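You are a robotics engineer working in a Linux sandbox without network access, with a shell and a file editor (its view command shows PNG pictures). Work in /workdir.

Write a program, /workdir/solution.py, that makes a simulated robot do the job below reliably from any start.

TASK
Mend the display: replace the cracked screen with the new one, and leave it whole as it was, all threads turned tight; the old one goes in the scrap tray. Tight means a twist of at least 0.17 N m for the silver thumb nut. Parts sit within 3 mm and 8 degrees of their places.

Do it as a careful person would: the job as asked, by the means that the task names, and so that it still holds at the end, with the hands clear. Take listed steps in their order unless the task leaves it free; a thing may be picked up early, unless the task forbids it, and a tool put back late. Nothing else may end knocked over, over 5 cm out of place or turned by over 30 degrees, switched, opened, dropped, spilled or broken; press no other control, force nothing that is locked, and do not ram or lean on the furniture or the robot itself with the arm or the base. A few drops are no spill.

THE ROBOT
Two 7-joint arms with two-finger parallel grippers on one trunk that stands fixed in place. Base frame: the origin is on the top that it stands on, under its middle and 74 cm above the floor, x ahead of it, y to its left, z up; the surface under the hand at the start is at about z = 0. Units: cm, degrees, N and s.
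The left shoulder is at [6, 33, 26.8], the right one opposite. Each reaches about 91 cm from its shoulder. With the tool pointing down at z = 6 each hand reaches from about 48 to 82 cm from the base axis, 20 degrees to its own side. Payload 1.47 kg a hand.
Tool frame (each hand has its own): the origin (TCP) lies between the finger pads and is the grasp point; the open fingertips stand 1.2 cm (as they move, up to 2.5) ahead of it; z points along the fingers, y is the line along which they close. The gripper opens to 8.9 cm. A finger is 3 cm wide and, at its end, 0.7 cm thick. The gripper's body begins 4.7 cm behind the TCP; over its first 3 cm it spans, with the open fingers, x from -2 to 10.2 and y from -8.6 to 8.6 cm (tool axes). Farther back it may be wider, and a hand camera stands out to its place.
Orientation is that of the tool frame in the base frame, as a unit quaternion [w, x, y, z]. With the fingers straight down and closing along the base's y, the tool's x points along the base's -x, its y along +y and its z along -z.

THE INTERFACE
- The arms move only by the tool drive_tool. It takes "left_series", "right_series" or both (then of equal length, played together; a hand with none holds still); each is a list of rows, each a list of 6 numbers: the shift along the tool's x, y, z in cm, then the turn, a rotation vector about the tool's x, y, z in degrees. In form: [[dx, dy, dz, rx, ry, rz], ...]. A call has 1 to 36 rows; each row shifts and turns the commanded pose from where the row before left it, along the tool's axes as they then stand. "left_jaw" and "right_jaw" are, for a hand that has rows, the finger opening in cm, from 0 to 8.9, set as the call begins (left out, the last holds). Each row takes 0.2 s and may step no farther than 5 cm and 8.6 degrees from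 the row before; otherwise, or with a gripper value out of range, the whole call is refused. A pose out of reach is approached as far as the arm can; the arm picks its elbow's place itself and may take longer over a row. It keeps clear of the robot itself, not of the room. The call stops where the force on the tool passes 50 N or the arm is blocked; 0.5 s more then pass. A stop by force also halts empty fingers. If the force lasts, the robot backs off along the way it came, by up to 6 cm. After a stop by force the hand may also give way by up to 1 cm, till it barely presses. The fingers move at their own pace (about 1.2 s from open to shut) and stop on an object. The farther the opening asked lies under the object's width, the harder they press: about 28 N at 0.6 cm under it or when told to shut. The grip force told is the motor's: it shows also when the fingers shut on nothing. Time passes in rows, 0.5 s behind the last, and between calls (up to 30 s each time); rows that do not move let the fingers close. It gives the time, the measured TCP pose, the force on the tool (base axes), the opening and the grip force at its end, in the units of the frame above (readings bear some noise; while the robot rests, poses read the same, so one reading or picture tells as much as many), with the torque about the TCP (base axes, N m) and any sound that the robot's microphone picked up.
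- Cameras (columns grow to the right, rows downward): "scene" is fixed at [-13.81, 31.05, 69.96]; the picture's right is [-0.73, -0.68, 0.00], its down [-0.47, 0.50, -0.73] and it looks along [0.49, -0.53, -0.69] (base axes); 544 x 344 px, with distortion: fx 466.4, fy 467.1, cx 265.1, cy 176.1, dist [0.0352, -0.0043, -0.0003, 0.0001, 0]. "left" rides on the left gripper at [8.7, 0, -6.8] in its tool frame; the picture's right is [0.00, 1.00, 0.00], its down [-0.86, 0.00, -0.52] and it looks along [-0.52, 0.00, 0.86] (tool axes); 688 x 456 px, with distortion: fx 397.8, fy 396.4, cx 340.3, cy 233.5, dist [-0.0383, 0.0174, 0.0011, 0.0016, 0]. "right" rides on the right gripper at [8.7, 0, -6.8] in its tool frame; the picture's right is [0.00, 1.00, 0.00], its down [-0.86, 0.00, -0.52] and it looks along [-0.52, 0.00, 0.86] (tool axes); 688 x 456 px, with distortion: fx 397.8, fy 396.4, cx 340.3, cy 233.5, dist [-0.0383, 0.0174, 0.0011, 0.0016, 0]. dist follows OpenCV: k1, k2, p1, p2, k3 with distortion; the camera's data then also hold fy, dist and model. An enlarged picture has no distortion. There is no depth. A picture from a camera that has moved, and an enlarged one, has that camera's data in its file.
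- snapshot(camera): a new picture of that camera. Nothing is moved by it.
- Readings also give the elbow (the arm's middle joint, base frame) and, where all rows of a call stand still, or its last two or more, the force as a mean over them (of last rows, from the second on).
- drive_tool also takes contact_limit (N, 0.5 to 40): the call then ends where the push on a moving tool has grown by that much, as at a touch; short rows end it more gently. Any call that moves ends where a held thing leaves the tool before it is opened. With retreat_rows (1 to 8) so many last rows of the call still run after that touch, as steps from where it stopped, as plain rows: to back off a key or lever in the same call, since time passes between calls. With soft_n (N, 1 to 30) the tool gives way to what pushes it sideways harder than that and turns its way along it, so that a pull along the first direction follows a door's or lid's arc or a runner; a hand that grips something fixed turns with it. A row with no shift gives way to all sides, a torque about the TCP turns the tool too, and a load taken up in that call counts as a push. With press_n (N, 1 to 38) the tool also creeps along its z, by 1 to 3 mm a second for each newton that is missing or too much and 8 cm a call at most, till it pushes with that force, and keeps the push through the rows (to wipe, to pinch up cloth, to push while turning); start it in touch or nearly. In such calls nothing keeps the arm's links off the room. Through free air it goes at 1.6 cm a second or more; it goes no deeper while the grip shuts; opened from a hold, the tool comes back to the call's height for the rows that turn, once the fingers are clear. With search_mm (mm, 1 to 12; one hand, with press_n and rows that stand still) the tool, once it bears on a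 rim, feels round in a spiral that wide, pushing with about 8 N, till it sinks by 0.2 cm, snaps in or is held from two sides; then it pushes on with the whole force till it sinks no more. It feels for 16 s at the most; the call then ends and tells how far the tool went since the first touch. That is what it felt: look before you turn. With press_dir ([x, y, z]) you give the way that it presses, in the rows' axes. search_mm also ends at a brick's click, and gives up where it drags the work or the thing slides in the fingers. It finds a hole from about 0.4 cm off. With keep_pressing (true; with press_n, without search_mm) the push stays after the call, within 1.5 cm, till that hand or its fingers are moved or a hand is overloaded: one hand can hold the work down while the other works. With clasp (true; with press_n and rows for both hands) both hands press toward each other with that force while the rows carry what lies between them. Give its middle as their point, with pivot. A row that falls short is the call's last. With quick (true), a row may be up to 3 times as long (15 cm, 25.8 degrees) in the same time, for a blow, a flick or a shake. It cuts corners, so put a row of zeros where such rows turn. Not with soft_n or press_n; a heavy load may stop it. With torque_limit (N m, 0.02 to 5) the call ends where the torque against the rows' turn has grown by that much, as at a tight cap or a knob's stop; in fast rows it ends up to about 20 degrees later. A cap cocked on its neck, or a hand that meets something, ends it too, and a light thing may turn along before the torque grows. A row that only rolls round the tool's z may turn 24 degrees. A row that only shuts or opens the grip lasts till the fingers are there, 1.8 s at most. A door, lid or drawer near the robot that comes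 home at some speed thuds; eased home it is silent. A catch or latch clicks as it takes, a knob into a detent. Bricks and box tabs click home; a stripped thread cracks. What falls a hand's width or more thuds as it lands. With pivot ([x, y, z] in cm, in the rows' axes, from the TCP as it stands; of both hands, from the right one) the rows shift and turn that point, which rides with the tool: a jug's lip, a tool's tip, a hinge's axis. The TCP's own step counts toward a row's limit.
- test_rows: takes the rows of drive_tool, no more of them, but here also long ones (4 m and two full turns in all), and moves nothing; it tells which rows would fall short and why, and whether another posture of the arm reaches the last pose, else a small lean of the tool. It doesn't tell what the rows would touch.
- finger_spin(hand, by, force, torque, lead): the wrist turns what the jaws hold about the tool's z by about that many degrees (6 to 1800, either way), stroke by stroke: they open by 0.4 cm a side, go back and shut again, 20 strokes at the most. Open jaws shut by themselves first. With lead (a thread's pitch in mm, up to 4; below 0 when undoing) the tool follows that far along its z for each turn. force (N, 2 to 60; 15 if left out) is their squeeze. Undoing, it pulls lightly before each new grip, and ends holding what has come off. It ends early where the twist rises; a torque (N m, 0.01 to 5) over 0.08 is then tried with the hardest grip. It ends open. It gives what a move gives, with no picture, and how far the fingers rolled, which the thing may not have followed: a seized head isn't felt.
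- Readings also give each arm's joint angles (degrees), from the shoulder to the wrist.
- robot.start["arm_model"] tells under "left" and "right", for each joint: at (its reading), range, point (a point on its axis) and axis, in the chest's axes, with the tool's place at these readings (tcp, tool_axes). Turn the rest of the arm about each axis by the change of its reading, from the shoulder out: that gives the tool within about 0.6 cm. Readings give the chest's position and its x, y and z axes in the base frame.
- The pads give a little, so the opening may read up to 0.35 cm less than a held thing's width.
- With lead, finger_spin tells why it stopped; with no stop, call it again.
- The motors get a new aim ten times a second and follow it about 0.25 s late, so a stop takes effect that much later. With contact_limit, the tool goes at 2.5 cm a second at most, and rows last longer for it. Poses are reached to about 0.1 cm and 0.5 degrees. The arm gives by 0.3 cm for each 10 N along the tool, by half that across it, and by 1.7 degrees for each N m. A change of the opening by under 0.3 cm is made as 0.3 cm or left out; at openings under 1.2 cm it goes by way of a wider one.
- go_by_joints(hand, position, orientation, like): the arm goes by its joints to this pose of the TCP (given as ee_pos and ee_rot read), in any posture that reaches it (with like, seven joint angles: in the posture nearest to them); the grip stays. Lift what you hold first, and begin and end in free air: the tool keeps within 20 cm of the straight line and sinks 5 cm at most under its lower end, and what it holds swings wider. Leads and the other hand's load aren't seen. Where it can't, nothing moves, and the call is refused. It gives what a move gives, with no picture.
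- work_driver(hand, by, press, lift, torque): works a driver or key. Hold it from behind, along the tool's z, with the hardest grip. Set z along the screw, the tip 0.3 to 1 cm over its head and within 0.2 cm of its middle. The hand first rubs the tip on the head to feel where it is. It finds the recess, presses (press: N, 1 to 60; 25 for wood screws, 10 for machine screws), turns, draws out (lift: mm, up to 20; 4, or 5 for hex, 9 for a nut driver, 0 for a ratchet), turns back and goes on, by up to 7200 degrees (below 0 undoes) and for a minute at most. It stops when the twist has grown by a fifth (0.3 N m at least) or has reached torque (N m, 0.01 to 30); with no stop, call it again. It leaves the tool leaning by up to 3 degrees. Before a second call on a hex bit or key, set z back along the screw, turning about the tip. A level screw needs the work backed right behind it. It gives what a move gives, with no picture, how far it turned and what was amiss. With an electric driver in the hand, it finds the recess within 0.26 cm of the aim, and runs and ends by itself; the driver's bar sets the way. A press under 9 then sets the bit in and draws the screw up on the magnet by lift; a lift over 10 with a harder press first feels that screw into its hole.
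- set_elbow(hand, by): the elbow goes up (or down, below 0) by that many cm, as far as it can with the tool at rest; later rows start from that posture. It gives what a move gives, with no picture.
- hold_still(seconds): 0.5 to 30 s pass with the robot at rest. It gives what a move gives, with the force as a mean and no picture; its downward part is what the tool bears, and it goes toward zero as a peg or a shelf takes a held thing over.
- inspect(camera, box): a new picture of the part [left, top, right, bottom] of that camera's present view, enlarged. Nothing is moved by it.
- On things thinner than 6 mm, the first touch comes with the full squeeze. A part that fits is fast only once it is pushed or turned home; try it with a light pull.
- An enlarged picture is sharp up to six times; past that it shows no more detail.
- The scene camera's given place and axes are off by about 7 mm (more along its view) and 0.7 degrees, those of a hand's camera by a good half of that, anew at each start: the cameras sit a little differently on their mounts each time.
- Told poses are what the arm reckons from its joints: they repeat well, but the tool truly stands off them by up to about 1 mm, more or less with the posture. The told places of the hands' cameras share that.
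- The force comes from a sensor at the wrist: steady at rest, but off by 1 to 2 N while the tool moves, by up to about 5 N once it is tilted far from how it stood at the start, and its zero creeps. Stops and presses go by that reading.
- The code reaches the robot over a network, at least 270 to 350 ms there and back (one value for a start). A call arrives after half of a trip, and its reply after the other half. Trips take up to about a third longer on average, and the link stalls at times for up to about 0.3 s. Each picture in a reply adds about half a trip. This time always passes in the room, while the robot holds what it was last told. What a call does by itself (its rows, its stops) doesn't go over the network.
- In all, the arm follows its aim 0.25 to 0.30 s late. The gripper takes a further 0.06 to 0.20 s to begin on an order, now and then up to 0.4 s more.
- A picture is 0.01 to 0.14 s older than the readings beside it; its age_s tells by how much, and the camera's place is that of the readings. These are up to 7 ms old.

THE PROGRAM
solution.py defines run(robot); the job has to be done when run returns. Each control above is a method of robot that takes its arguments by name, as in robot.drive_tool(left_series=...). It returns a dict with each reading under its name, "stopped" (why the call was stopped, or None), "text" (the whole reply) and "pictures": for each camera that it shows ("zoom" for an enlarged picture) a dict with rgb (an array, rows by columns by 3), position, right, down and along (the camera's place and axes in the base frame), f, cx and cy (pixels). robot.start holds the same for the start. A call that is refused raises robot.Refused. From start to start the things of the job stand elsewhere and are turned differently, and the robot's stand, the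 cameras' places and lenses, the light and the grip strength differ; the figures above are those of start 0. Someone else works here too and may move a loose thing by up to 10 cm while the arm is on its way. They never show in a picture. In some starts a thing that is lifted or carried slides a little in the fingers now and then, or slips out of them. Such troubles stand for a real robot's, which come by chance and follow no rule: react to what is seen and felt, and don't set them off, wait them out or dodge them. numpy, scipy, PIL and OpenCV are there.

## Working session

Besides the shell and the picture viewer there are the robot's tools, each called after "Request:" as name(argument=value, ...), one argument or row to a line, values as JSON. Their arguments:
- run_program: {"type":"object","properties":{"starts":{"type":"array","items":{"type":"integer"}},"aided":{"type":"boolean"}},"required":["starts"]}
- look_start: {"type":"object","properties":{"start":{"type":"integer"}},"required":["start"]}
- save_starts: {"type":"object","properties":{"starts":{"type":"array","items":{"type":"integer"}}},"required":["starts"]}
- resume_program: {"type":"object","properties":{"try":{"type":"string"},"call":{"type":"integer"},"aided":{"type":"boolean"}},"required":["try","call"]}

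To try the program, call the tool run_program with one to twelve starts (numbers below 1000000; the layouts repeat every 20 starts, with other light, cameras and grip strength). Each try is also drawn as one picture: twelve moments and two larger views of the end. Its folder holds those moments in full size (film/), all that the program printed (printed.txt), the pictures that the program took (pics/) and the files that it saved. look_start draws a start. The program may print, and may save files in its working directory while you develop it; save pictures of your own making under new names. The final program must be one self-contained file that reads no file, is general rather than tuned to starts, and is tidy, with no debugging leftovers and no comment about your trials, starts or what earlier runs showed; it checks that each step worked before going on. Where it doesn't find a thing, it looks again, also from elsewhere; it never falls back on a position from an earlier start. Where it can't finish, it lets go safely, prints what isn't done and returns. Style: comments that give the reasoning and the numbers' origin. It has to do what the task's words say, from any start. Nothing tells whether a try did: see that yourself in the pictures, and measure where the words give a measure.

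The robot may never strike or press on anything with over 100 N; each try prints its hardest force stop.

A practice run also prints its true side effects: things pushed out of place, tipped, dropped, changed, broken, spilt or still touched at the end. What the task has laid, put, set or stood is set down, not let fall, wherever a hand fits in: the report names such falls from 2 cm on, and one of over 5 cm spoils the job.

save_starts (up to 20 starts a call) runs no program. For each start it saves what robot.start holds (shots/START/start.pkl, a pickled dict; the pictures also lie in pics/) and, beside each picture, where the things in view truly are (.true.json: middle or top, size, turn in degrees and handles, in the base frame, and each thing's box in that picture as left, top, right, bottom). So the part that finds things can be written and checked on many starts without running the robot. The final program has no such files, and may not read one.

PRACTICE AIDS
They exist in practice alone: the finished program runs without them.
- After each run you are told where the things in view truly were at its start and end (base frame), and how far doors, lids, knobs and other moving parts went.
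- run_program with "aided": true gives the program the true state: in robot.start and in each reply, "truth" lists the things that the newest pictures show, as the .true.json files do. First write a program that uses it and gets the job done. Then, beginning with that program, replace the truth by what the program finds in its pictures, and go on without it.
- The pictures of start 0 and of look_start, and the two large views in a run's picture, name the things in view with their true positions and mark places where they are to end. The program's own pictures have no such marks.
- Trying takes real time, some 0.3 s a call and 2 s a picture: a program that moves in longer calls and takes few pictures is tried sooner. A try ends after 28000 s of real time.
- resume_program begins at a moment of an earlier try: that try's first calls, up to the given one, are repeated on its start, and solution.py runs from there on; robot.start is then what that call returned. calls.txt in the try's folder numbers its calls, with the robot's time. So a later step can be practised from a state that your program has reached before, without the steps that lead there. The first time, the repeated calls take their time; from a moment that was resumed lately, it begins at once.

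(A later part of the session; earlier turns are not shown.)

```bash
cd /workdir/w; sed -n 430,860p p4_job.py
```

```text
        for height, wide in ((18, False), (24, True), (15, True)):
            views = self.look_round(arm, part.pose, height)
            found = [locate(views, shape, *place) for place in self.whereabouts(part, wide)] if views else []
            for pose, match in sorted(found, key=lambda result: -result[1])[:2]:
                views = self.look_round(arm, pose, HOVER) if match >= 0.78 * shape.sure else []
                # From afar it is hard to tell on which side of a nut's head its hub is.
                guesses = [pose, np.r_[to_base(pose, [0, 0, 2]), pose[3:] + [0, 0, 180]]][:1 + part.is_nut]
                results += [locate(views, shape, guess, close) for guess in guesses if views]
                pose, match = max(results, key=lambda result: result[1])
                if match >= shape.sure + 0.12:
                    break
            pose, match = max(results, key=lambda result: result[1])
            if match >= shape.sure + 0.12 * (not wide):
                part.pose, part.just_sought = self.levelled(part, pose), True
                return
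        raise GiveUp(f"the {part.name} was not found")

    def check_neighbours(self, arm, part):
        """A plate that fell or was dragged may have pushed a waiting part aside, or may hide it."""
        for other in self.parts:
            if other is not part and not self.on_studs(other) and apart(other.pose, part.pose) < 10:
                with contextlib.suppress(Trouble, GiveUp):
                    arm.hover([*other.pose[:2], HOVER], down(self.display[3]), 8.9)
                    if tilt(other.pose) > 0 or not self.recognise(arm, other):
                        self.seek(arm, other)
                other.just_sought = False

    def levelled(self, part, pose):
        """A pose that is level within the camera's error is taken as level, and as resting on what is under it."""
        off = to_own(self.display, pose[:3]) - part.seat
        if part is self.window and np.hypot(*off[:2]) < 0.6 and off[2] < 0.35 and tilt(pose) < 8:
            # In its seat the screen's edges blur the window's, so the error is far greater there.
            return shifted(self.display, [*part.seat, 180 * (abs(wrap(pose[3] - self.display[3])) > 90)])
        level = flat(*pose[:3], self.display[3] if part.is_nut else pose[3])
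        floor = self.settler(part, *self.nuts)(level[None])[0][0]
        rests = abs(pose[2] - floor) < 0.18
        level[2] = floor if rests else pose[2]
        # The edge of a thing beside it can tilt a plate's fit by 4 degrees, but hardly lifts its middle.
        return level if tilt(pose) < (12 if part.is_nut else 5.5 if rests else 2) else pose

    def find_studs(self, arm, opening=7.0):
        """Measures the studs anew: the case has 1 mm of play in its jig and a hole has as little."""
        arm.hover([*self.display[:2], HOVER], down(self.display[3]), opening)
        for _ in range(2):
            pose, match = locate([arm.look()], STUDS, self.display, [0.25, 0.25, 0, 2, 0, 0])
            if match >= STUDS.sure:
                self.display = pose
                return

    # ------------------------------------------------------------ taking, carrying and setting down

    def attitudes(self, part):
        """The tool axes with which a part can be gripped."""
        if not part.is_nut:
            return [frame(part.pose) @ down(turn) for turn in (0, 180)]
        if tilt(part.pose) == 0:
            return [down(self.display[3] + turn) for turn in range(-120, 180, 15)]
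        # The fingers must close across a fallen nut's axis.
        axis = frame(part.pose)[:, 2]
        toward = np.degrees(np.arctan2(axis[1], axis[0]))
        yaws = range(-30, 270, 30) if slant(axis) > 168 else (toward, toward + 180)
        return [down(yaw, lean) for yaw in yaws for lean in LEANS[:-1]]

    def plan_grip(self, arm, part):
        """The best pose (place, axes) for the open hand round a part, 1 mm clear of all else, or None.
        A deep grip outlasts a slide in the fingers, and one at the middle hangs level."""
        relief, hand = self.relief(part), hand_points(part.width)
        stations = (0, 0.4, 0.9) if part.is_nut else (0, 1.5, 3, 4.5, 5.5)
        chance = np.random.default_rng(self.attempt)    # so that a grip that has failed is not tried for ever
        options = []
        for axes, along in itertools.product(self.attitudes(part), np.union1d(stations, np.negative(stations))):
            for overlap in np.arange(part.full_grip, 0.24, -0.1):
                place = part.waist() + axes @ [along, 0, overlap - part.rim / 2 - fingertip(part.width)]
                if all(relief.gap(place + (hand - back * UP) @ axes.T) > 0.09 for back in (0, 1, 2, 4)):
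                    cost = 0.2 * abs(along) - overlap + abs(heading(axes) - self.display[3]) / 200
                    if part.is_nut and tilt(part.pose) > 0:
                        cost += min(landing_cost(part, place, axes, lean) for lean in LEANS)
                    options.append((cost + 0.15 * max(self.attempt - 2, 0) * chance.random(), place, axes))
        return arm.cheapest(options)

    def take(self, arm, part):
        """Grips a part. One that lies badly is first put right."""
        opening, loose = part.width + 2 * SLACK, not self.on_studs(part)
        if part.is_nut and not loose:
            return self.unscrew(arm, part)
        if not loose:
            # The studs show more sharply than a plate on them does.
            self.find_studs(arm, opening)
            part.pose = flat(*self.display[:2], part.pose[2], part.pose[3] - wrap(part.pose[3] - self.display[3], 180))
        grip = self.plan_grip(arm, part)
        if grip is None:
            self.make_room(arm, part)
            raise Trouble("there was no room for the fingers")
        place, axes = to_own(part.pose, grip[0]), frame(part.pose).T @ grip[1]

        def approach(back):
            return to_base(part.pose, place - back * axes[:, 2]), frame(part.pose) @ axes

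        if loose:
            arm.hover([*approach(5)[0][:2], HOVER], down(heading(grip[1])), opening)
            self.check_unmoved(arm, part)
        arm.follow(line((arm.place, arm.axes), approach(5), 3) + line(approach(5), approach(2), 1.5))
        if loose:
            self.check_unmoved(arm, part)
            arm.move(*approach(2))
        part.just_sought = False
        if arm.move(*approach(0), step=0.4, contact_limit=5) and part.overlap(*arm.measured()) < 0.2:
            raise Trouble("the fingers met something")
        # Drawn in, the fingers fit into narrower gaps, and they feel their way as deep as there is room.
        deeper = part.full_grip - part.overlap(arm.place, arm.axes)
        if deeper > 0.15:
            arm.move(arm.place + deeper * arm.axes[:, 2], jaw=part.width + 2 * SNUG, step=0.1, contact_limit=2.5)
        arm.grip(part.width - SQUEEZE)
        if abs(arm.opening() - part.width) > 0.25:
            raise Trouble("the fingers did not close on it")
        part.note_grip(arm, part.pose)
        if part.is_nut and tilt(part.pose) > 0:
            self.stand_up(arm, part)
            raise Trouble("it had fallen over")

    def stand_up(self, arm, nut):
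        """Sets a fallen nut down with the hand leaning so as to leave it as upright as can be. From under
        38 degrees it falls onto its hub; one that was upside down comes to lie on its side first."""
        costs = {lean: landing_cost(nut, *arm.measured(), lean) for lean in LEANS}
        head, spot = nut.in_hand[0] + nut.in_hand[1][:, 2], self.parking[nut]
        nut.in_hand = head + [0, 0, 1.3], FLIP    # it travels like a ball under the upright hand
        self.carry(arm, nut, spot)
        relief, hand = self.relief(nut), hand_points(nut.width)
        options = []
        for yaw, lean in itertools.product(range(0, 241, 20), LEANS):
            axes = down(yaw, lean)
            place = spot[:3] + 2.2 * UP - axes @ head
            points = place + hand @ axes.T
            if relief.gap(points) > 0.2 and relief.gap(points[points[:, 2] > 3]) > 1.5:
                options.append((costs[lean] + abs(yaw - 110) / 500, place, axes))
        place, axes = arm.cheapest(options) or (arm.place, arm.axes)
        arm.rise(place[2] + 3)
        arm.move(place + 3 * UP, axes)
        arm.move(place, step=1.0)
        arm.move(place - 2 * UP, step=0.15, contact_limit=2.5)
        self.release(arm, nut)

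    def make_room(self, arm, part):
        """Moves a waiting nut away from a plate that can't be gripped or, if none is near, slides the part free."""
        level = flat(*part.pose[:4])
        for nut in [] if part.is_nut else self.nuts:
            near = (np.abs(to_own(level, nut.pose[:3])[:2]) < [12, 7]).all()
            if near and not self.on_studs(nut) and self.plan_grip(arm, nut):
                relief = self.relief(nut)
                relief.add(level, (-12, 12), (-7, 7), 1.0)
                self.parking[nut] = self.bare_spot(nut, relief, [-11, -3], arm, self.left)
                return self.persist(self.lay, arm, nut, self.parking[nut])
        return self.drag(arm, part)

    def ways_out(self, arm, part):
        """Slides that bring a part to lie level, in reach and with room for the fingers, shortest first.
        It may sink on the way but not climb."""
        level = flat(*part.pose[:3], self.display[3] + wrap(part.pose[3] - self.display[3], 180))
        shifts = lattice((-12, 12), (0, 0) if part.on_table() else (-9, 9), 0, 0.5) @ frame(level).T
        shifts = np.array(sorted(shifts[np.linalg.norm(shifts, axis=1) > 0.9], key=np.linalg.norm))
        ends = level + np.c_[shifts, 0 * shifts]
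        ends[:, 2], stays = self.settler(part)(ends)
        relief, below = self.relief(part), to_base(part.pose, part.hull())
        below = below[below[:, 2] > relief.under(below) - 0.25]    # the rest touch already
        stations = (0, -3, 3, -5, 5) if part.on_table() and not part.is_nut else (0,)
        for shift, end in zip(shifts[stays], ends[stays]):
            grips = [shifted(end, [along]) for along in stations]
            if (relief.gap(below + np.linspace([0, 0, 0], shift, 25)[:, None]).min() > -0.25
                    and any(has_room(part, grip, relief) and self.in_reach(arm, grip) for grip in grips)):
                yield shift

    def drag(self, arm, part):
        """Slides a part free with the fingertips. They slip on it sooner than it slips on the table, so there
        they push it by an end. Elsewhere they press on top of it, spread so that it doesn't turn."""
        opening = 0 if part.on_table() or part.is_nut else 7.5
        relief, hand = self.relief(part), hand_points(opening)
        across = frame(part.pose)[:, 1]
        for shift in self.ways_out(arm, part):
            if part.on_table():
                way = shift / np.linalg.norm(shift)
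                tips, travel = part.pose[:3] - (part.length / 2 + 1.4) * way, shift + 0.7 * way
            else:
                # Pressing on a slope would wedge the part tighter, so the tips reach 0.4 over its top edge.
                upper = np.sign(across[2]) * (abs(across[2]) > 0.15)
                tips = to_base(part.pose, [0, upper * part.width / 2, part.height]) - 1.1 * upper * across * [1, 1, 0]
                travel = shift
            place = tips + fingertip(opening) * UP
            options = [(-relief.gap(place + travel + hand[hand[:, 2] < -4] @ axes.T), place, axes)
                       for axes in (down(part.pose[3] - 90), down(part.pose[3] + 90))]
            pose = arm.cheapest([option for option in options if relief.gap(place + hand @ option[2].T) > -0.1])
            if pose is not None:
                break
        else:
            raise Trouble("it lies where the fingers can't take it")
        arm.hover([*place[:2], HOVER], pose[1], opening)
        arm.move(place + UP)
        arm.move(place - UP, step=0.2, contact_limit=2.5)
        arm.move(arm.place + travel, step=0.1, press_n=4.5)
        part.pose = flat(*(part.pose[:3] + shift), part.pose[3])
        arm.rise(HOVER)

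    def carry(self, arm, part, goal):
        """Lifts the part and brings it over goal, no higher than the way needs: should it slip,
        it falls the least. It passes the studs lengthwise, so that it would not roll off them."""
        relief, below = self.relief(part), underside(part, margin=1.0)
        start = part.held_pose(arm.place, arm.axes)
        lift = CLEARANCE
        if tilt(start) > 2:
            # A leaning part goes straight up, off any stud, before it is turned level.
            arm.move(arm.place + max(0.5 - relief.gap(to_base(start, below)), CLEARANCE) * UP, step=0.5)
            start, lift = part.held_pose(arm.place, arm.axes), 0
        stops = [start, goal]
        for here, there in ((start, goal), (goal, start)):
            along = to_own(self.display, there[:3])[0]
            if not part.is_nut and apart(here, self.display) < 1 and abs(along) > 13:
                stops.insert(1, flat(*shifted(self.display, [13 * np.sign(along)])[:3], here[3]))
        tools = [part.tool_for(flat(*stop[:2], 0, stop[3])) for stop in stops]
        way = tools[:1] + [pose for a, b in zip(tools, tools[1:]) for pose in line(a, b, 2.0)]
        need = np.array([relief.under(to_base(part.held_pose(*pose), below)).max() + CLEARANCE for pose in way])
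        need[0] = max(need[0], start[2] + lift)
        # Each height holds for a row before and after it, since rows cut corners; slopes are 1.5 cm a row.
        rows_off = np.abs(np.arange(len(way))[:, None] - np.arange(len(way)))
        heights = (need - 1.5 * np.maximum(rows_off - 1, 0)).max(1)
        way = [(place + height * UP, axes) for (place, axes), height in zip(way, heights)]
        arm.follow(line((arm.place, arm.axes), way[0], 0.5) + way)
        part.check_held(arm)

    def lower(self, arm, part, goal, step):
        """Lowers the part until it, or a fingertip that reaches below it, touches. Gives how much higher
        than foreseen the hand has stayed: more than nothing if the part has caught or has slid down."""
        place, axes = part.tool_for(goal)
        arm.move([*arm.place[:2], place[2] - 0.4], step=step, contact_limit=2.5)
        part.check_held(arm)
        return arm.place[2] - place[2] + min(self.relief(part).gap(place + hand_points(part.width, 0) @ axes.T), 0)

    def set_down(self, arm, part, goal):
        # Either way round will do, so the hand ends with the goal's own heading.
        goal = shifted(goal, [0, 0, 0, 180 * part.held_turned()])
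        self.carry(arm, part, goal)
        self.lower(arm, part, goal, 0.12)
        self.release(arm, part)

    def release(self, arm, part):
        if part.in_hand is not None:
            part.pose, part.in_hand = part.held_pose(*arm.measured()), None
        arm.grip(min(max(arm.opening(), part.width) + 2 * (SLACK if part.is_nut else SNUG), 8.9))
        if slant(-arm.axes[:, 2]) > 3:
            arm.move(arm.place - 4 * arm.axes[:, 2])
        arm.rise(HOVER)

    def let_go(self, arm, part):
        """Frees the hand after a trouble. A part that is still held goes to its waiting place, or else the table."""
        if not part.is_held(arm):
            return self.release(arm, part)
        spot = self.parking.get(part)
        if spot is None or apart(arm.place, spot) < 2:
            spot = self.bare_spot(part, self.relief(part), [0, -10], arm)
        self.set_down(arm, part, spot)

    def lay(self, arm, part, goal):
        """Moves a part to a resting place and sees that it lies there."""
        self.take(arm, part)
        self.set_down(arm, part, goal)
        self.confirm(arm, part, goal)

    def scrap(self):
        """Takes the cracked screen to the tray, by way of the right hand where the left can't reach."""
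        self.left.hover([*self.display[:2], HOVER], down(self.display[3]))
        view = self.left.look()
        ways = [locate([view], SCREEN, shifted(self.display, [*self.old.seat, turn]), [0.3, 0.3, 0, 2, 0, 0])
                for turn in (0, 180)]
        self.slot_turned = ways[1][1] > ways[0][1]
        self.old.pose = ways[int(self.slot_turned)][0]
        if self.scrap_arm is self.left:
            return self.persist(self.lay, self.left, self.old, self.scrap_spot)
        self.persist(self.lay, self.left, self.old, self.parking[self.old])
        self.left.hover([30, 15, 35], down(90))
        place = np.array([*self.old.pose[:2], 28])
        joints = self.right.joints_for(place, down(90))
        if joints is None:
            raise GiveUp("the right arm does not get above the cracked screen")
        self.right.swing_far(joints, place, down(90))
        self.right.lens.learn_table(self.right.look())
        self.old.pose = self.calibrate(self.right, SCREEN, self.old.pose)
        self.persist(self.lay, self.right, self.old, self.scrap_spot)
        self.park_right()

    # ------------------------------------------------------------ studs and nuts

    def over_studs(self, arm, part, seat):
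        """Fetches a part and lowers it over the studs to the height seat, feeling for the holes if it catches."""
        self.find_studs(arm)
        self.take(arm, part)
        # The new screen's slot has to meet the plug as the cracked one's did; the rest fits either way round.
        turned = self.slot_turned if part is self.new else part.held_turned()
        goal = shifted(self.display, [part.seat[0], 0, seat, 180 * turned])
        self.carry(arm, part, goal)
        # A nut that misses its stud stays only 0.26 higher; a plate that misses stays 1.7 or more higher.
        step, leeway = (0.06, 0.12) if part.is_nut else (0.15, 0.25)
        if self.lower(arm, part, goal, step) < leeway:
            return goal
        for _ in range(2):
            arm.drive([STILL] * 3, press_n=4, search_mm=3)
            sank = "it sank" in (arm.ended or "")
            if self.lower(arm, part, goal, step) < (CLEARANCE if sank or not part.is_nut else leeway):
                return goal
        raise Trouble("it does not go over the studs")

    def fit(self, arm, part):
        goal = self.over_studs(arm, part, part.seat[2])
        self.release(arm, part)
        if part is self.window:
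            # Its outline falls on the screen's, so the touch at the seat's height tells more than a picture.
            part.pose = goal
        else:
            self.confirm(arm, part, goal)
        if not self.on_studs(part):
            raise Trouble("it does not lie in its seat")

    def find_nut(self, arm, nut):
        arm.hover([*nut.pose[:2], HOVER], down(self.display[3]), NUT_OPEN)
        self.check_unmoved(arm, nut)
        nut.just_sought = False

    def begin_strokes(self, arm, nut, way):
        """Puts the open fingers round a nut on its stud, rolled back for the longest stroke that way.
        A stroke is a multiple of 30 degrees, so that each new grip meets two of the twelve flats."""
        arm.move([*nut.pose[:2], nut.pose[2] + 0.35 + fingertip(nut.width)], jaw=NUT_OPEN)
        back, on = arm.free_roll()
        arm.spin(back if way > 0 else on)
        return (on - back) // 30 * 30

    def unscrew(self, arm, nut):
        """Turns a nut off its thread and ends holding it."""
        self.find_nut(arm, nut)
        stroke = self.begin_strokes(arm, nut, -1)
        empty, above = arm.weight(), arm.place[2] - nut.pose[2]
        top = nut.seat[2] + PITCH * TURNS
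        for _ in range(int((TURNS + 3) * 360 / stroke)):
            start, height = nut.pose[2], nut.pose[2] + PITCH * stroke / 360
            nut.pose[2] = min(height, top)
            if height < top + 0.02:
                arm.spin(-stroke, start - height, nut.width - SQUEEZE)
            else:
                # The thread lets go when the nut is pulled as it turns. One that still holds lifts
                # an end of the display, which adds 1.6 N or more to the nut's own 0.3 N.
                arm.spin(30 - stroke, start - height, nut.width - SQUEEZE)
                arm.move(arm.place + 0.25 * UP)
                arm.spin(-30)
                if arm.weight() - empty < 1.15:
                    arm.move(arm.place + 0.5 * UP)
                    if arm.weight() - empty < 1.15:
                        break
                arm.move([*arm.place[:2], top + above])
            arm.spin(stroke, arm.place[2] - nut.pose[2] - above, NUT_OPEN)
        else:
            raise Trouble("it does not come off")
        nut.pose[2] = height + 0.75
        nut.note_grip(arm, nut.pose)
        arm.spin(heading(arm.axes) - self.display[3])

    def screw_on(self, arm, nut):
        """Sets a nut on its stud and runs it down until it meets the bezel."""
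        self.over_studs(arm, nut, nut.seat[2] + PITCH * TURNS)
        nut.pose, nut.in_hand = shifted(self.display, [nut.seat[0], 0, nut.seat[2] + PITCH * TURNS]), None
        arm.grip(NUT_OPEN)
        stroke = self.begin_strokes(arm, nut, 1)
        height, sink = arm.place[2], PITCH * stroke / 360
        lowest = height - PITCH * TURNS
        for _ in range(int((TURNS + 3) * 360 / stroke)):
            if arm.spin(stroke, sink, nut.width - SQUEEZE, torque_limit=0.12):
                break
            height = max(height - sink, lowest)
            arm.spin(-stroke, arm.place[2] - height, NUT_OPEN)
        arm.grip(NUT_OPEN)
        arm.spin(heading(arm.axes) - self.display[3])
        arm.rise(HOVER)
        pose, match = locate([arm.look()], NUT, shifted(self.display, nut.seat), [0.3, 0.3, 0.8, 0, 0, 0])
        if match < NUT.sure or pose[2] > nut.seat[2] + 0.3:
            raise Trouble("it has not run down its thread")
        nut.pose = shifted(self.display, nut.seat)

    def tighten(self, arm, nut):
        """Turns a seated nut on in small steps, each of about 0.02 N m, until the wrist feels it tight."""
        self.find_nut(arm, nut)
        for _ in range(3):
            arm.move([*nut.pose[:2], nut.pose[2] + 0.35 + fingertip(nut.width)], down(135))
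            idle = arm.read("wrist_torque")[2]
            arm.grip(0)
            for _ in range(26):
                arm.spin(3)
                if arm.read("wrist_torque")[2] - idle >= TIGHT:
                    return self.release(arm, nut)
            arm.grip(NUT_OPEN)
        raise Trouble("it does not get tight")

    def inspect(self):
        """Withdraws the hand and sees the display whole and the cracked screen in the tray."""
        self.left.hover(*self.lookout, jaw=8.9)
        view = self.left.look()
        for shape, pose, name in ((CLOSED, self.display, "display"), (SCREEN, self.old.pose, self.old.name)):
            if locate([view], shape, pose, [0.5, 0.5, 0, 3, 0, 0])[1] < shape.sure:
                print(f"The {name} does not look as it should in the last picture.")

    def abandon(self):
        """Sets down what is still held, right where it is, and lifts the hands clear."""
        for arm in (self.left, self.right):
            if arm.place[2] <= HOVER + 1:
                if arm.read("gripper_force") > 5 and any(part.in_hand is not None for part in self.parts):
                    arm.move([*arm.place[:2], 1.5], step=0.15, contact_limit=2.5)
                arm.grip(min(arm.opening() + 2 * SLACK, 8.9))
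                arm.rise(HOVER)


def run(robot):
    job = Job(robot)
    try:
        job.do()
        print("The display is mended.")
    except Exception as reason:    # whatever ends the job, the hands have to let go and rise
        print(f"Stopped: {reason}. Not done: {'; '.join(job.undone)}.")
        with contextlib.suppress(Trouble, robot.Refused):
            job.abandon()
```

```bash
cd /workdir/w; cat p1_core.py; cat p2_shapes.py
```

```text
"""Mends the panel display: replaces its cracked screen with the new one.

The display is a stack on two studs: screen, window, bezel and two thumb nuts. The left hand
takes the stack apart, lays the cracked screen in the scrap tray (by way of the right hand where
the tray is out of its reach), builds the stack up again and tightens the nuts by the wrist's torque.
Things are found by fitting their outlines to pictures of the hand's camera, whose mount is
calibrated first. Each step is checked by sight or by touch, and a part that has been moved or
has slipped is sought anew. Units are cm, degrees, N and N m, in the base frame.
"""
import contextlib
import itertools
import re

import cv2
import numpy as np
from scipy.optimize import least_squares
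from scipy.spatial.transform import Rotation

UP = np.array([0.0, 0.0, 1.0])


# ---------------------------------------------------------------- poses

def frame(pose):
    """Axes (as columns) of one or many poses [x, y, z, yaw, pitch, roll]."""
    pose = np.asarray(pose)
    angles = np.radians(np.moveaxis(pose[..., 3:], -1, 0))
    (ca, cb, cc), (sa, sb, sc) = np.cos(angles), np.sin(angles)
    cells = [ca * cb, ca * sb * sc - sa * cc, ca * sb * cc + sa * sc,
             sa * cb, sa * sb * sc + ca * cc, sa * sb * cc - ca * sc,
             -sb, cb * sc, cb * cc]
    return np.stack(cells, -1).reshape(pose.shape[:-1] + (3, 3))


def pose_of(place, axes):
    return np.r_[place, Rotation.from_matrix(axes).as_euler("ZYX", degrees=True)]


def flat(x, y, z, yaw):
    return np.array([x, y, z, yaw, 0.0, 0.0])


def shifted(pose, by):
    """The pose changed by [along, across, up, yaw, pitch, roll]; by may hold many changes."""
    by = np.asarray(by, float)
    if by.shape[-1] < 6:
        by = np.r_[by, np.zeros(6 - len(by))]
    c, s = np.cos(np.radians(pose[3])), np.sin(np.radians(pose[3]))
    out = pose + by
    out[..., 0] = pose[0] + c * by[..., 0] - s * by[..., 1]
    out[..., 1] = pose[1] + s * by[..., 0] + c * by[..., 1]
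    return out


def to_base(pose, points):
    return np.asarray(points, float) @ frame(pose).T + pose[:3]


def to_own(pose, points):
    return (np.asarray(points, float) - pose[:3]) @ frame(pose)


def tilt(pose):
    return np.degrees(np.arccos(np.clip(frame(pose)[2, 2], -1, 1)))


def wrap(angle, period=360.0):
    return (angle + period / 2) % period - period / 2


def apart(a, b):
    return float(np.hypot(a[0] - b[0], a[1] - b[1]))


def fingertip(opening):
    """How far the fingertips stand ahead of the TCP. The fingers swing on 5.5 cm links:
    1.28 cm when open, 2.6 cm when shut, as felt against the table."""
    return np.sqrt(5.5 ** 2 - (opening / 2 - 0.9) ** 2) - 2.92


# ---------------------------------------------------------------- shapes

TABLE, DARK, LIGHT, WARM, GREENISH, PLAIN = range(6)


class Shape:
    """A thing as the camera knows it: points on its edges and patches of its colours.
    Its origin is the middle of its underside and its x runs along its length.
    A match of at least sure counts as the thing; clutter in its place stays below that."""

    def __init__(self, length, width, height, sure):
        self.size = np.array([length, width, height])
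        self.sure = sure
        self.edges = np.zeros((0, 7))     # x, y, z, outward x, outward y, wall, shade
        self.patches = np.zeros((0, 4))   # x, y, z, colour class

    def _add(self, xy, outward, z, wall, shade):
        rest = np.tile([wall, shade], (len(xy), 1))
        self.edges = np.vstack([self.edges, np.c_[xy, np.full(len(xy), z), outward, rest]])
        return self

    def box(self, x0, x1, y0, y1, z, wall=0.0, shade=0, hollow=False, sides="xXyY", count=24):
        """A rectangle at height z, with count points a side. A wall of that depth hangs from it,
        whose foot is the outline when it faces the camera. Shade is 1 where the outward side
        is known to be the brighter and -1 where it is the darker."""
        for side in sides:
            lo, hi = (y0, y1) if side in "xX" else (x0, x1)
            run = np.linspace(lo, hi, count + 2)[1:-1]
            at = np.full(len(run), {"x": x0, "X": x1, "y": y0, "Y": y1}[side])
            sign = (1 if side.isupper() else -1) * (-1 if hollow else 1)
            xy, outward = (np.c_[at, run], [sign, 0]) if side in "xX" else (np.c_[run, at], [0, sign])
            self._add(xy, np.tile(outward, (len(run), 1)), z, wall, shade)
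        return self

    def ring(self, x, radius, z, wall=0.0, shade=0, count=12):
        turn = np.arange(count) * 2 * np.pi / count
        outward = np.c_[np.cos(turn), np.sin(turn)]
        return self._add(outward * radius + [x, 0], outward, z, wall, shade)

    def paint(self, colour, xs, ys, z):
        self.patches = np.vstack([self.patches, [(x, y, z, colour) for x in xs for y in ys]])
        return self

    def outline(self, eye, pick=slice(None)):
        """Edge points and the directions of their edges as seen from eye (own axes, one or many)."""
        edges = self.edges[pick]
        outward = np.c_[edges[:, 3:5], np.zeros(len(edges))]
        facing = eye @ outward.T > (edges[:, :3] * outward).sum(1)
        return edges[:, :3] - (facing * edges[:, 5])[..., None] * UP, np.cross(UP, outward)


# ---------------------------------------------------------------- pictures

class View:
    """One picture of a hand camera, undistorted, with the fingers masked out."""

    BINS = 8

    def __init__(self, picture, tcp, tool, opening, lens):
        self.lens = lens
        self.focal = np.array([picture["f"], picture.get("fy", picture["f"])])
        self.centre = np.array([picture["cx"], picture["cy"]])
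        matrix = np.array([[self.focal[0], 0, self.centre[0]], [0, self.focal[1], self.centre[1]], [0, 0, 1]])
        dist = np.array(picture.get("dist", np.zeros(5)), float)
        rgb = np.asarray(picture["rgb"], np.float32)
        self.rgb = cv2.undistort(rgb, matrix, dist)
        self.told_place = np.array(picture["position"], float)
        told_axes = np.array([picture["right"], picture["down"], picture["along"]]).T
        self.told_axes = Rotation.from_matrix(told_axes).as_matrix()
        clear = (cv2.undistort(np.ones(rgb.shape[:2], np.float32), matrix, dist) > 0.99).astype(np.uint8)
        tip = fingertip(opening)
        for side in (-1, 1):
            # A finger is 3 cm wide and 0.7 cm thick at its end and thickens toward its links.
            corners = [(x, side * (opening / 2 + y), z) for x in (-1.5, 1.5)
                       for y, z in ((0, tip - 0.1), (0.6, tip - 0.1), (0, -4.5), (1.4, -4.5), (1.0, tip - 2.0))]
            pixels = self.project(tcp + np.array(corners) @ tool.T)
            cv2.fillConvexPoly(clear, cv2.convexHull(np.int32(np.round(pixels))), 0)
        self.clear = cv2.erode(clear, np.ones((5, 5), np.uint8), borderValue=0)
        self.smooth = cv2.GaussianBlur(self.rgb, (0, 0), 0.8)
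        self._maps = {}

    def camera(self, error=None):
        """True place and axes: the told ones, corrected by the mount's error."""
        error = self.lens.error if error is None else error
        turn = Rotation.from_rotvec(np.radians(error[3:])).as_matrix()
        return self.told_place + self.told_axes @ error[:3], self.told_axes @ turn

    def project(self, points, error=None):
        place, axes = self.camera(error)
        seen = (points - place) @ axes
        return seen[..., :2] / np.maximum(seen[..., 2:], 0.5) * self.focal + self.centre

    @staticmethod
    def sample(image, pixels):
        pixels = np.asarray(pixels, np.float32)
        grid = pixels if pixels.ndim == 3 else pixels[None]
        found = cv2.remap(image, grid, None, cv2.INTER_LINEAR)
        return found if pixels.ndim == 3 else found[0]

    def colours(self):
        """Per pixel and colour class, how much the pixel looks like it, from 0 to 1."""
        tone, level = tone_and_level(cv2.GaussianBlur(self.rgb, (0, 0), 1.5))
        off = np.linalg.norm(tone - self.lens.table_tone, axis=-1) / np.linalg.norm(self.lens.table_tone)
        table = np.clip((0.6 - off) / 0.3, 0, 1)
        warm = np.clip((tone[..., 0] - 0.15) / 0.25, 0, 1)
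        dark = np.clip((1.05 - level / self.lens.table_level) / 0.35, 0, 1)
        rest = (1 - table) * (1 - warm)
        # The window makes whatever lies behind it 2 to 6 % greener; the circuit board is far greener.
        # Greys are 0.47 warmer than the table. Through the window the table looks halfway to grey,
        # which counts as much; the cream jig and rack lie beyond grey and are green of themselves.
        warmer, green = np.moveaxis(tone - self.lens.table_tone, -1, 0)
        green = green + np.interp(warmer, [0.04, 0.2, 0.43, 0.47, 1.47], [0, 0.02, 0, 0, -0.4])
        greenish = np.clip((green - 0.004) / 0.02, 0, 1) * (green < 0.15)
        return table, rest * dark, rest * (1 - dark), warm, greenish, 1 - greenish

    def edge_strength(self):
        """Per direction, a soft 0..1 measure of an edge; 4 grey levels a pixel count half,
        which is well over the grain and under the clear window's faint outline."""
        soft = cv2.GaussianBlur(self.rgb, (0, 0), 1.2)
        gx, gy = (cv2.Sobel(soft, cv2.CV_32F, *d, scale=1 / 8) for d in ((1, 0), (0, 1)))
        xx, yy, xy = (gx * gx).sum(-1), (gy * gy).sum(-1), (gx * gy).sum(-1)
        power = np.hypot(xx - yy, 2 * xy)
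        angle = np.arctan2(2 * xy, xx - yy) / 2
        ridge = power >= 0.55 * cv2.dilate(power, np.ones((3, 3), np.uint8))
        strength = power / (power + 4.0 ** 2) * ridge * self.clear
        return [strength * np.clip(1.6 - np.abs(wrap(angle * self.BINS / np.pi - k, self.BINS)), 0, 1)
                for k in range(self.BINS)]

    def maps(self, reach):
        """Edge and colour maps that forgive a miss of about reach pixels, stacked for lookups.
        They run from 0 to 255, since bytes take a quarter of the memory."""
        reach = int(np.clip(round(reach), 1, 24))
        if not self._maps:
            self._maps[0] = [[cv2.convertScaleAbs(layer, alpha=255) for layer in make()]
                             for make in (self.edge_strength, self.colours)]
        if reach not in self._maps:
            edges, colours = self._maps[0]
            disc = cv2.getStructuringElement(cv2.MORPH_ELLIPSE, (reach // 2 * 2 + 1,) * 2)
            layers = [cv2.GaussianBlur(cv2.dilate(e, disc), (0, 0), 0.3 + reach / 3) for e in edges]
            layers += [cv2.GaussianBlur(c, (0, 0), reach / 2) for c in colours]
            # What is hidden or out of the picture speaks neither for nor against a pose.
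            self._maps = {0: self._maps[0], reach: np.where(self.clear, np.uint8(layers), np.uint8(89))}
        return self._maps[reach]

    def score(self, shape, poses, slack):
        """How well each of many poses matches, when edges may be missed by about slack cm."""
        place, axes = self.camera()
        maps = self.maps(slack * self.focal[0] / np.linalg.norm(np.median(poses[:, :3], 0) - place))
        rows, columns = maps.shape[1:]
        pick = np.linspace(0, len(shape.edges) - 1, min(len(shape.edges), 72)).astype(int)

        def look_up(seen, layer):
            depth = np.maximum(seen[..., 2], 0.5)
            u = np.clip(seen[..., 0] / depth * self.focal[0] + self.centre[0] + 0.5, 0, columns - 1)
            v = np.clip(seen[..., 1] / depth * self.focal[1] + self.centre[1] + 0.5, 0, rows - 1)
            return maps[layer, v.astype(np.int32), u.astype(np.int32)].mean(1) / 255

        scores = []
        for batch in np.array_split(poses, len(poses) // 2000 + 1):
            own = frame(batch)
            turn = np.float32(own.transpose(0, 2, 1) @ axes)
            origin = np.float32((batch[:, :3] - place) @ axes)[:, None]
            points, run = shape.outline(((place - batch[:, :3])[:, None] @ own)[:, 0], pick)
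            seen, run = np.float32(points) @ turn + origin, np.float32(run) @ turn
            du, dv = (run[..., k] * seen[..., 2] - seen[..., k] * run[..., 2] for k in (0, 1))
            layer = np.rint(np.arctan2(du, -dv) * (self.BINS / np.pi)).astype(np.int32) % self.BINS
            score = look_up(seen, layer)
            if len(shape.patches):
                seen = np.float32(shape.patches[:, :3]) @ turn + origin
                score = 0.6 * score + 0.4 * look_up(seen, self.BINS + shape.patches[:, 3].astype(int))
            scores.append(score)
        return np.concatenate(scores)

    def colour_match(self, shape, pose):
        """For each of the shape's colour patches that can be seen, how well it has its colour."""
        pixels = self.project(to_base(pose, shape.patches[:, :3]))
        maps = self.maps(3)[self.BINS:]
        found = [self.sample(maps[int(colour)], [pixel])[0] for pixel, colour in zip(pixels, shape.patches[:, 3])]
        return np.array(found)[self.sample(self.clear, pixels) > 0] / 255

    def bare(self, points):
        """Whether the picture shows the bare table at each of these points."""
        return self.sample(self.maps(3)[self.BINS + TABLE], self.project(points)) > 127

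    def match(self, shape, pose, reach, error=None):
        """Seeks each edge point of the shape across its edge, up to reach pixels off. Gives the
        visible points (own axes), where they were seen, the directions sought in and a weight."""
        points, run = shape.outline(to_own(pose, self.camera(error)[0]))
        at, ahead, beside = (self.project(to_base(pose, points + 0.01 * d), error) for d in (0, run, np.cross(run, UP)))
        run = (ahead - at) / np.maximum(np.linalg.norm(ahead - at, axis=1, keepdims=True), 1e-9)
        across = np.c_[-run[:, 1], run[:, 0]]
        across *= np.where(((beside - at) * across).sum(1, keepdims=True) < 0, -1, 1)
        steps = np.arange(-reach - 1.0, reach + 1.1, 0.5)
        line = at[:, None] + steps[:, None] * across[:, None]
        profile = sum(self.sample(self.smooth, line + k * run[:, None]) for k in (-1.5, 0, 1.5)) / 3
        slope = profile[:, 2:] - profile[:, :-2]
        shade = shape.edges[:, 6:7]
        strength = np.linalg.norm(slope, axis=2) * (shade * slope.sum(2) >= 0)
        before, peak, after = strength[:, :-2], strength[:, 1:-1], strength[:, 2:]
        offsets = steps[2:-2]
        is_peak = (peak >= before) & (peak > after) & (peak > 2.5)
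        best = np.argmax(is_peak * np.sqrt(peak) * np.exp(-(offsets / reach) ** 2), 1)
        before, peak, after, is_peak = (a[np.arange(len(best)), best] for a in (before, peak, after, is_peak))
        offset = offsets[best] + 0.25 * (before - after) / np.minimum(before - 2 * peak + after, -1e-6)
        visible = self.sample(self.clear, at) > 0
        weight = is_peak * peak / (peak + 4.0)
        return points[visible], (at + offset[:, None] * across)[visible], across[visible], weight[visible]


def tone_and_level(rgb):
    """Hue and saturation as two numbers that shade hardly changes, and the grey level."""
    level = rgb.mean(-1)
    tone = np.stack([rgb[..., 0] - rgb[..., 2], rgb[..., 1] - (rgb[..., 0] + rgb[..., 2]) / 2], -1)
    return tone / (level[..., None] + 20), level


class Lens:
    """What is learnt about one hand camera: its mount's error and how the table looks in it."""

    def __init__(self):
        self.error = np.zeros(6)
        self.table_tone = None
        self.table_level = None

    def learn_table(self, view):
        """The table fills most of a picture from above, so its colour is the commonest."""
        tone, level = tone_and_level(view.smooth[view.clear > 0][::7])
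        counts, xs, ys = np.histogram2d(tone[:, 0], tone[:, 1], 40, [[-1.5, 1.5]] * 2)
        counts[18:22, 18:22] = 0    # greys: the leaflet, the floor and the robot
        i, j = np.unravel_index(np.argmax(cv2.blur(counts, (3, 3))), counts.shape)
        near = np.linalg.norm(tone - [xs[i:i + 2].mean(), ys[j:j + 2].mean()], axis=1) < 0.15
        self.table_tone, self.table_level = np.median(tone[near], 0), np.median(level[near])


# ---------------------------------------------------------------- finding things

def search(views, shape, guess, spread, settle=None):
    """The best matching pose within guess +- spread: random poses, then ever finer rounds about
    the best of them. settle gives many poses their heights and tells which of them can be."""
    rng = np.random.default_rng(0)
    spread = np.array(spread, float)
    length, width, _ = shape.size
    # The change of each number that moves the outline by about 1 cm.
    unit = np.array([1, 1, 1.5, np.degrees(2 / length), np.degrees(3 / length), np.degrees(3 / width)])
    slack = float(np.clip((spread / unit).max() / 3, 0.1, 0.5))
    count = int(np.clip(3 * np.prod(1 + 2 * spread / unit / slack), 1500, 500000))
    changes = rng.uniform(-1, 1, (count, 6)) * spread
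    while True:
        poses = shifted(guess, changes)
        if settle is not None:
            poses[:, 2], keep = settle(poses)
            poses, changes = poses[keep], changes[keep]
        if not len(poses):
            return None
        order = np.argsort(-sum(view.score(shape, poses, slack) for view in views))
        if slack < 0.07:
            return poses[order[0]]
        best = changes[order[:int(np.clip(len(order) / 40, 40, 2500))]]
        noise = rng.normal(size=(16, len(best), 6)) * unit * slack * 0.45
        noise[0] = 0
        changes = np.clip(best + noise, -spread, spread).reshape(-1, 6)
        slack *= 0.6


def refine(views, shape, pose, spread, lens=None):
    """Fits the pose to the edges in the views to a fraction of a pixel; with lens, that camera's
    mount too. Gives the pose and the share of the outline that was seen where it should be."""
    spreads = np.r_[spread, np.full(6, 0.4 if lens else 0)]
    free = spreads > 0

    def unpack(x):
        change = np.zeros(12)
        change[free] = x
        return shifted(pose, change[:6]), lens.error + change[6:] if lens else None

    def misses(x, matches):
        at, error = unpack(x)
        return np.concatenate([((view.project(to_base(at, points), error) - seen) * across).sum(1)
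                               for view, (points, seen, across, _) in zip(views, matches)])

    x = np.zeros(free.sum())
    prior = np.diag(spreads[free] ** -2.0)
    for reach in (4, 3, 2, 2):
        at, error = unpack(x)
        matches = [view.match(shape, at, reach, error) for view in views]
        weight = np.concatenate([found[3] for found in matches])
        for _ in range(3):
            miss = misses(x, matches)
            slopes = np.array([(misses(x + 1e-3 * e, matches) - miss) / 1e-3 for e in np.eye(len(x))])
            trust = weight / (1 + (miss / (0.35 * reach)) ** 2) ** 2
            x -= np.linalg.solve((slopes * trust) @ slopes.T + prior, (slopes * trust) @ miss + prior @ x)
    hits = np.sum((weight > 0) & (np.abs(misses(x, matches)) < 1.5))
    at, error = unpack(x)
    if lens:
        lens.error = error
    # A thing that is more than half hidden can't get a full share.
    return at, hits / max(len(weight), 0.5 * len(shape.edges) * len(views))


def locate(views, shape, guess, spread, settle=None):
    """Pose of a thing within guess +- spread, and from 0 to 1 how well edges and colours match."""
    pose = search(views, shape, guess, spread, settle)
    if pose is None:
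        return guess, 0.0
    pose, share = refine(views, shape, pose, spread)
    if not len(shape.patches):
        return pose, share
    colours = np.concatenate([view.colour_match(shape, pose) for view in views])
    return pose, np.sqrt(share * colours.sum() / max(len(colours), 1))


# ---------------------------------------------------------------- the things
# Sizes in cm, measured on the things themselves in rectified pictures.

STUD_X, STUD_TOP = 5.6, 5.1


def nut_shape():
    # A twelve-sided nut, 2.4 across its corners and 2.32 across its flats.
    shape = Shape(2.32, 2.32, 1.5, sure=0.85).ring(0, 1.185, 1.5, count=36).ring(0, 0.32, 1.5, shade=1)
    return shape.paint(LIGHT, (-0.6, 0.6), (-0.6, 0.6), 1.5)


class TumbledNut(Shape):
    """The nut from any side: a head of 2.4 by 1.0 on a hub of 1.4 by 0.5. It is nearly round,
    so its outline turns with the eye and changes only with the eye's height."""

    def __init__(self):
        super().__init__(2.32, 2.32, 1.5, sure=0.8)

        def arc(radius, z, span, count):
            turn = np.radians(np.linspace(-span, span, count))
            return [(radius * c, radius * s, z, -s, c, 0) for c, s in zip(np.cos(turn), np.sin(turn))]

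        def flanks(radius, *heights):
            return [(0.07 * radius, side * radius, z, 0, 0, 1) for side in (-1, 1) for z in heights]

        head, hub = flanks(1.18, 0.7, 0.85, 1.0, 1.15, 1.3), flanks(0.7, 0.12, 0.25, 0.38)
        above = arc(1.18, 1.5, 172, 24) + arc(0.32, 1.5, 160, 9) + arc(1.18, 0.5, 75, 12) + head
        below = arc(1.18, 0.5, 130, 17) + arc(0.32, 0, 160, 9) + arc(1.18, 1.5, 75, 12) + head
        outlines = below + arc(0.7, 0, 167, 14) + hub, above + arc(0.7, 0, 70, 7) + hub, above
        self.outlines = np.array([np.resize(outline, (68, 6)) for outline in outlines])
        self.edges = np.zeros((68, 7))
        self.paint(LIGHT, (-0.55, 0.55), (-0.55, 0.55), 1.0)

    def outline(self, eye, pick=slice(None)):
        # From more than 25 degrees above, the head hides the hub.
        band = np.digitize(np.degrees(np.arctan2(eye[..., 2] - 1.0, np.hypot(eye[..., 0], eye[..., 1]))), [0, 25])
        toward = np.degrees(np.arctan2(eye[..., 1], eye[..., 0]))[..., None] * [0, 0, 0, 1, 0, 0]
        edges, turn = self.outlines[band][..., pick, :], frame(toward).swapaxes(-1, -2)
        return edges[..., :3] @ turn, edges[..., 3:] @ turn


def bezel_shape():
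    shape = Shape(13.2, 6.0, 0.8, sure=0.6).box(-6.6, 6.6, -3, 3, 0.8, wall=0.8, shade=1)
    shape.box(-3.2, 3.2, -2.3, 2.3, 0.8, wall=0.8, hollow=True, count=12)
    shape.ring(-STUD_X, 0.35, 0.8).ring(STUD_X, 0.35, 0.8)
    return shape.paint(DARK, (-6.1, -5, -3.8, 3.8, 5, 6.1), (-2.4, -1.5, 1.5, 2.4), 0.8)


def window_shape():
    shape = Shape(13.0, 5.6, 0.4, sure=0.58).box(-6.5, 6.5, -2.8, 2.8, 0.4, wall=0.4, count=30)
    shape.ring(-STUD_X, 0.35, 0.4).ring(STUD_X, 0.35, 0.4)
    for colour, x, y in ((GREENISH, 6.1, 2.4), (PLAIN, 7.0, 3.3)):
        shape.paint(colour, np.linspace(-5, 5, 6), (-y, y), 0.4).paint(colour, (-x, x), (-1.5, 1.5), 0.4)
    return shape.paint(GREENISH, np.linspace(-4.5, 4.5, 6), (-1, 1), 0.4)


def screen_shape():
    # The slot for the board's plug and the orange flex beside it lie at the screen's -x end.
    # Its frame's sides and bevel mirror the table, so only the top face counts.
    shape = Shape(12.8, 5.2, 0.8, sure=0.75).box(-6.39, 6.39, -2.58, 2.58, 0.8)
    shape.box(-3.3, 3.3, -2.4, 2.4, 0.8, shade=1, sides="xX", count=16)
    shape.box(-4.65, -3.8, -1.8, 0.2, 0.8, shade=1, sides="x", count=6)
    shape.ring(-STUD_X, 0.37, 0.8, count=8).ring(STUD_X, 0.37, 0.8, count=8)
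    shape.paint(LIGHT, (-5.6, 4, 5.6), (-1.6, 1.6), 0.8).paint(DARK, (-2.5, 0), (-1.5, 1.5), 0.8)
    return shape.paint(WARM, (-3.53,), (-1.5, -1, -0.5, 0), 0.8)


def studs_shape():
    # Studs 0.6 thick with a tip of 0.4; only the 0.9 cm that stays clear of the bezel is used.
    shape = Shape(2 * STUD_X, 2 * STUD_X, STUD_TOP, sure=0.6)
    for x in (-STUD_X, STUD_X):
        shape.ring(x, 0.2, STUD_TOP)
        for z in (4.4, 4.6, 4.8):
            shape.box(x - 0.05, x + 0.05, -0.3, 0.3, z, sides="yY", count=2)
    return shape


def closed_shape():
    """The display with both nuts on. Their tops are the sharpest marks on the bench."""
    shape = Shape(13.2, 6.0, 5.7, sure=0.7)
    for x in (-STUD_X, STUD_X):
        shape.ring(x, 1.185, 5.7, count=36).paint(LIGHT, (x - 0.6, x + 0.6), (-0.5, 0.5), 5.7)
    shape.box(-3.2, 3.2, -2.3, 2.3, 4.2, count=6).paint(DARK, (-6, -4, 4, 6), (-2.3, 2.3), 4.2)
    return shape.paint(TABLE, (-11, 11), (-3, 3), 0).paint(TABLE, (-5, 5), (-8, 8), 0)


def rack_shape():
    shape = Shape(20, 10, 1.2, sure=0.6).box(-10, 10, -5, 5, 0.3, wall=0.3, shade=-1)
    for y in (-3.6, 3.6):
        shape.box(-10, 10, y - 0.4, y + 0.4, 1.2, sides="yY", count=12)
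    return shape.paint(LIGHT, (-9.5, -2, 2, 6, 9), (-3.6, 0, 3.6), 0.8).paint(TABLE, (-1, 4, 9), (-7, 7), 0)


def tray_shape():
    # Its edges are rounded, so it looks 1 mm smaller all round than it is.
    shape = Shape(19, 12, 2.2, sure=0.6).box(-9.4, 9.4, -5.95, 5.95, 2.2, wall=1.8)
    return shape.paint(WARM, (-9, -4, 4, 9), (-5.6, 5.6), 2.2)


NUT, BEZEL, WINDOW, SCREEN = nut_shape(), bezel_shape(), window_shape(), screen_shape()
STUDS, CLOSED, RACK, TRAY = studs_shape(), closed_shape(), rack_shape(), tray_shape()
TUMBLED_NUT = TumbledNut()
```

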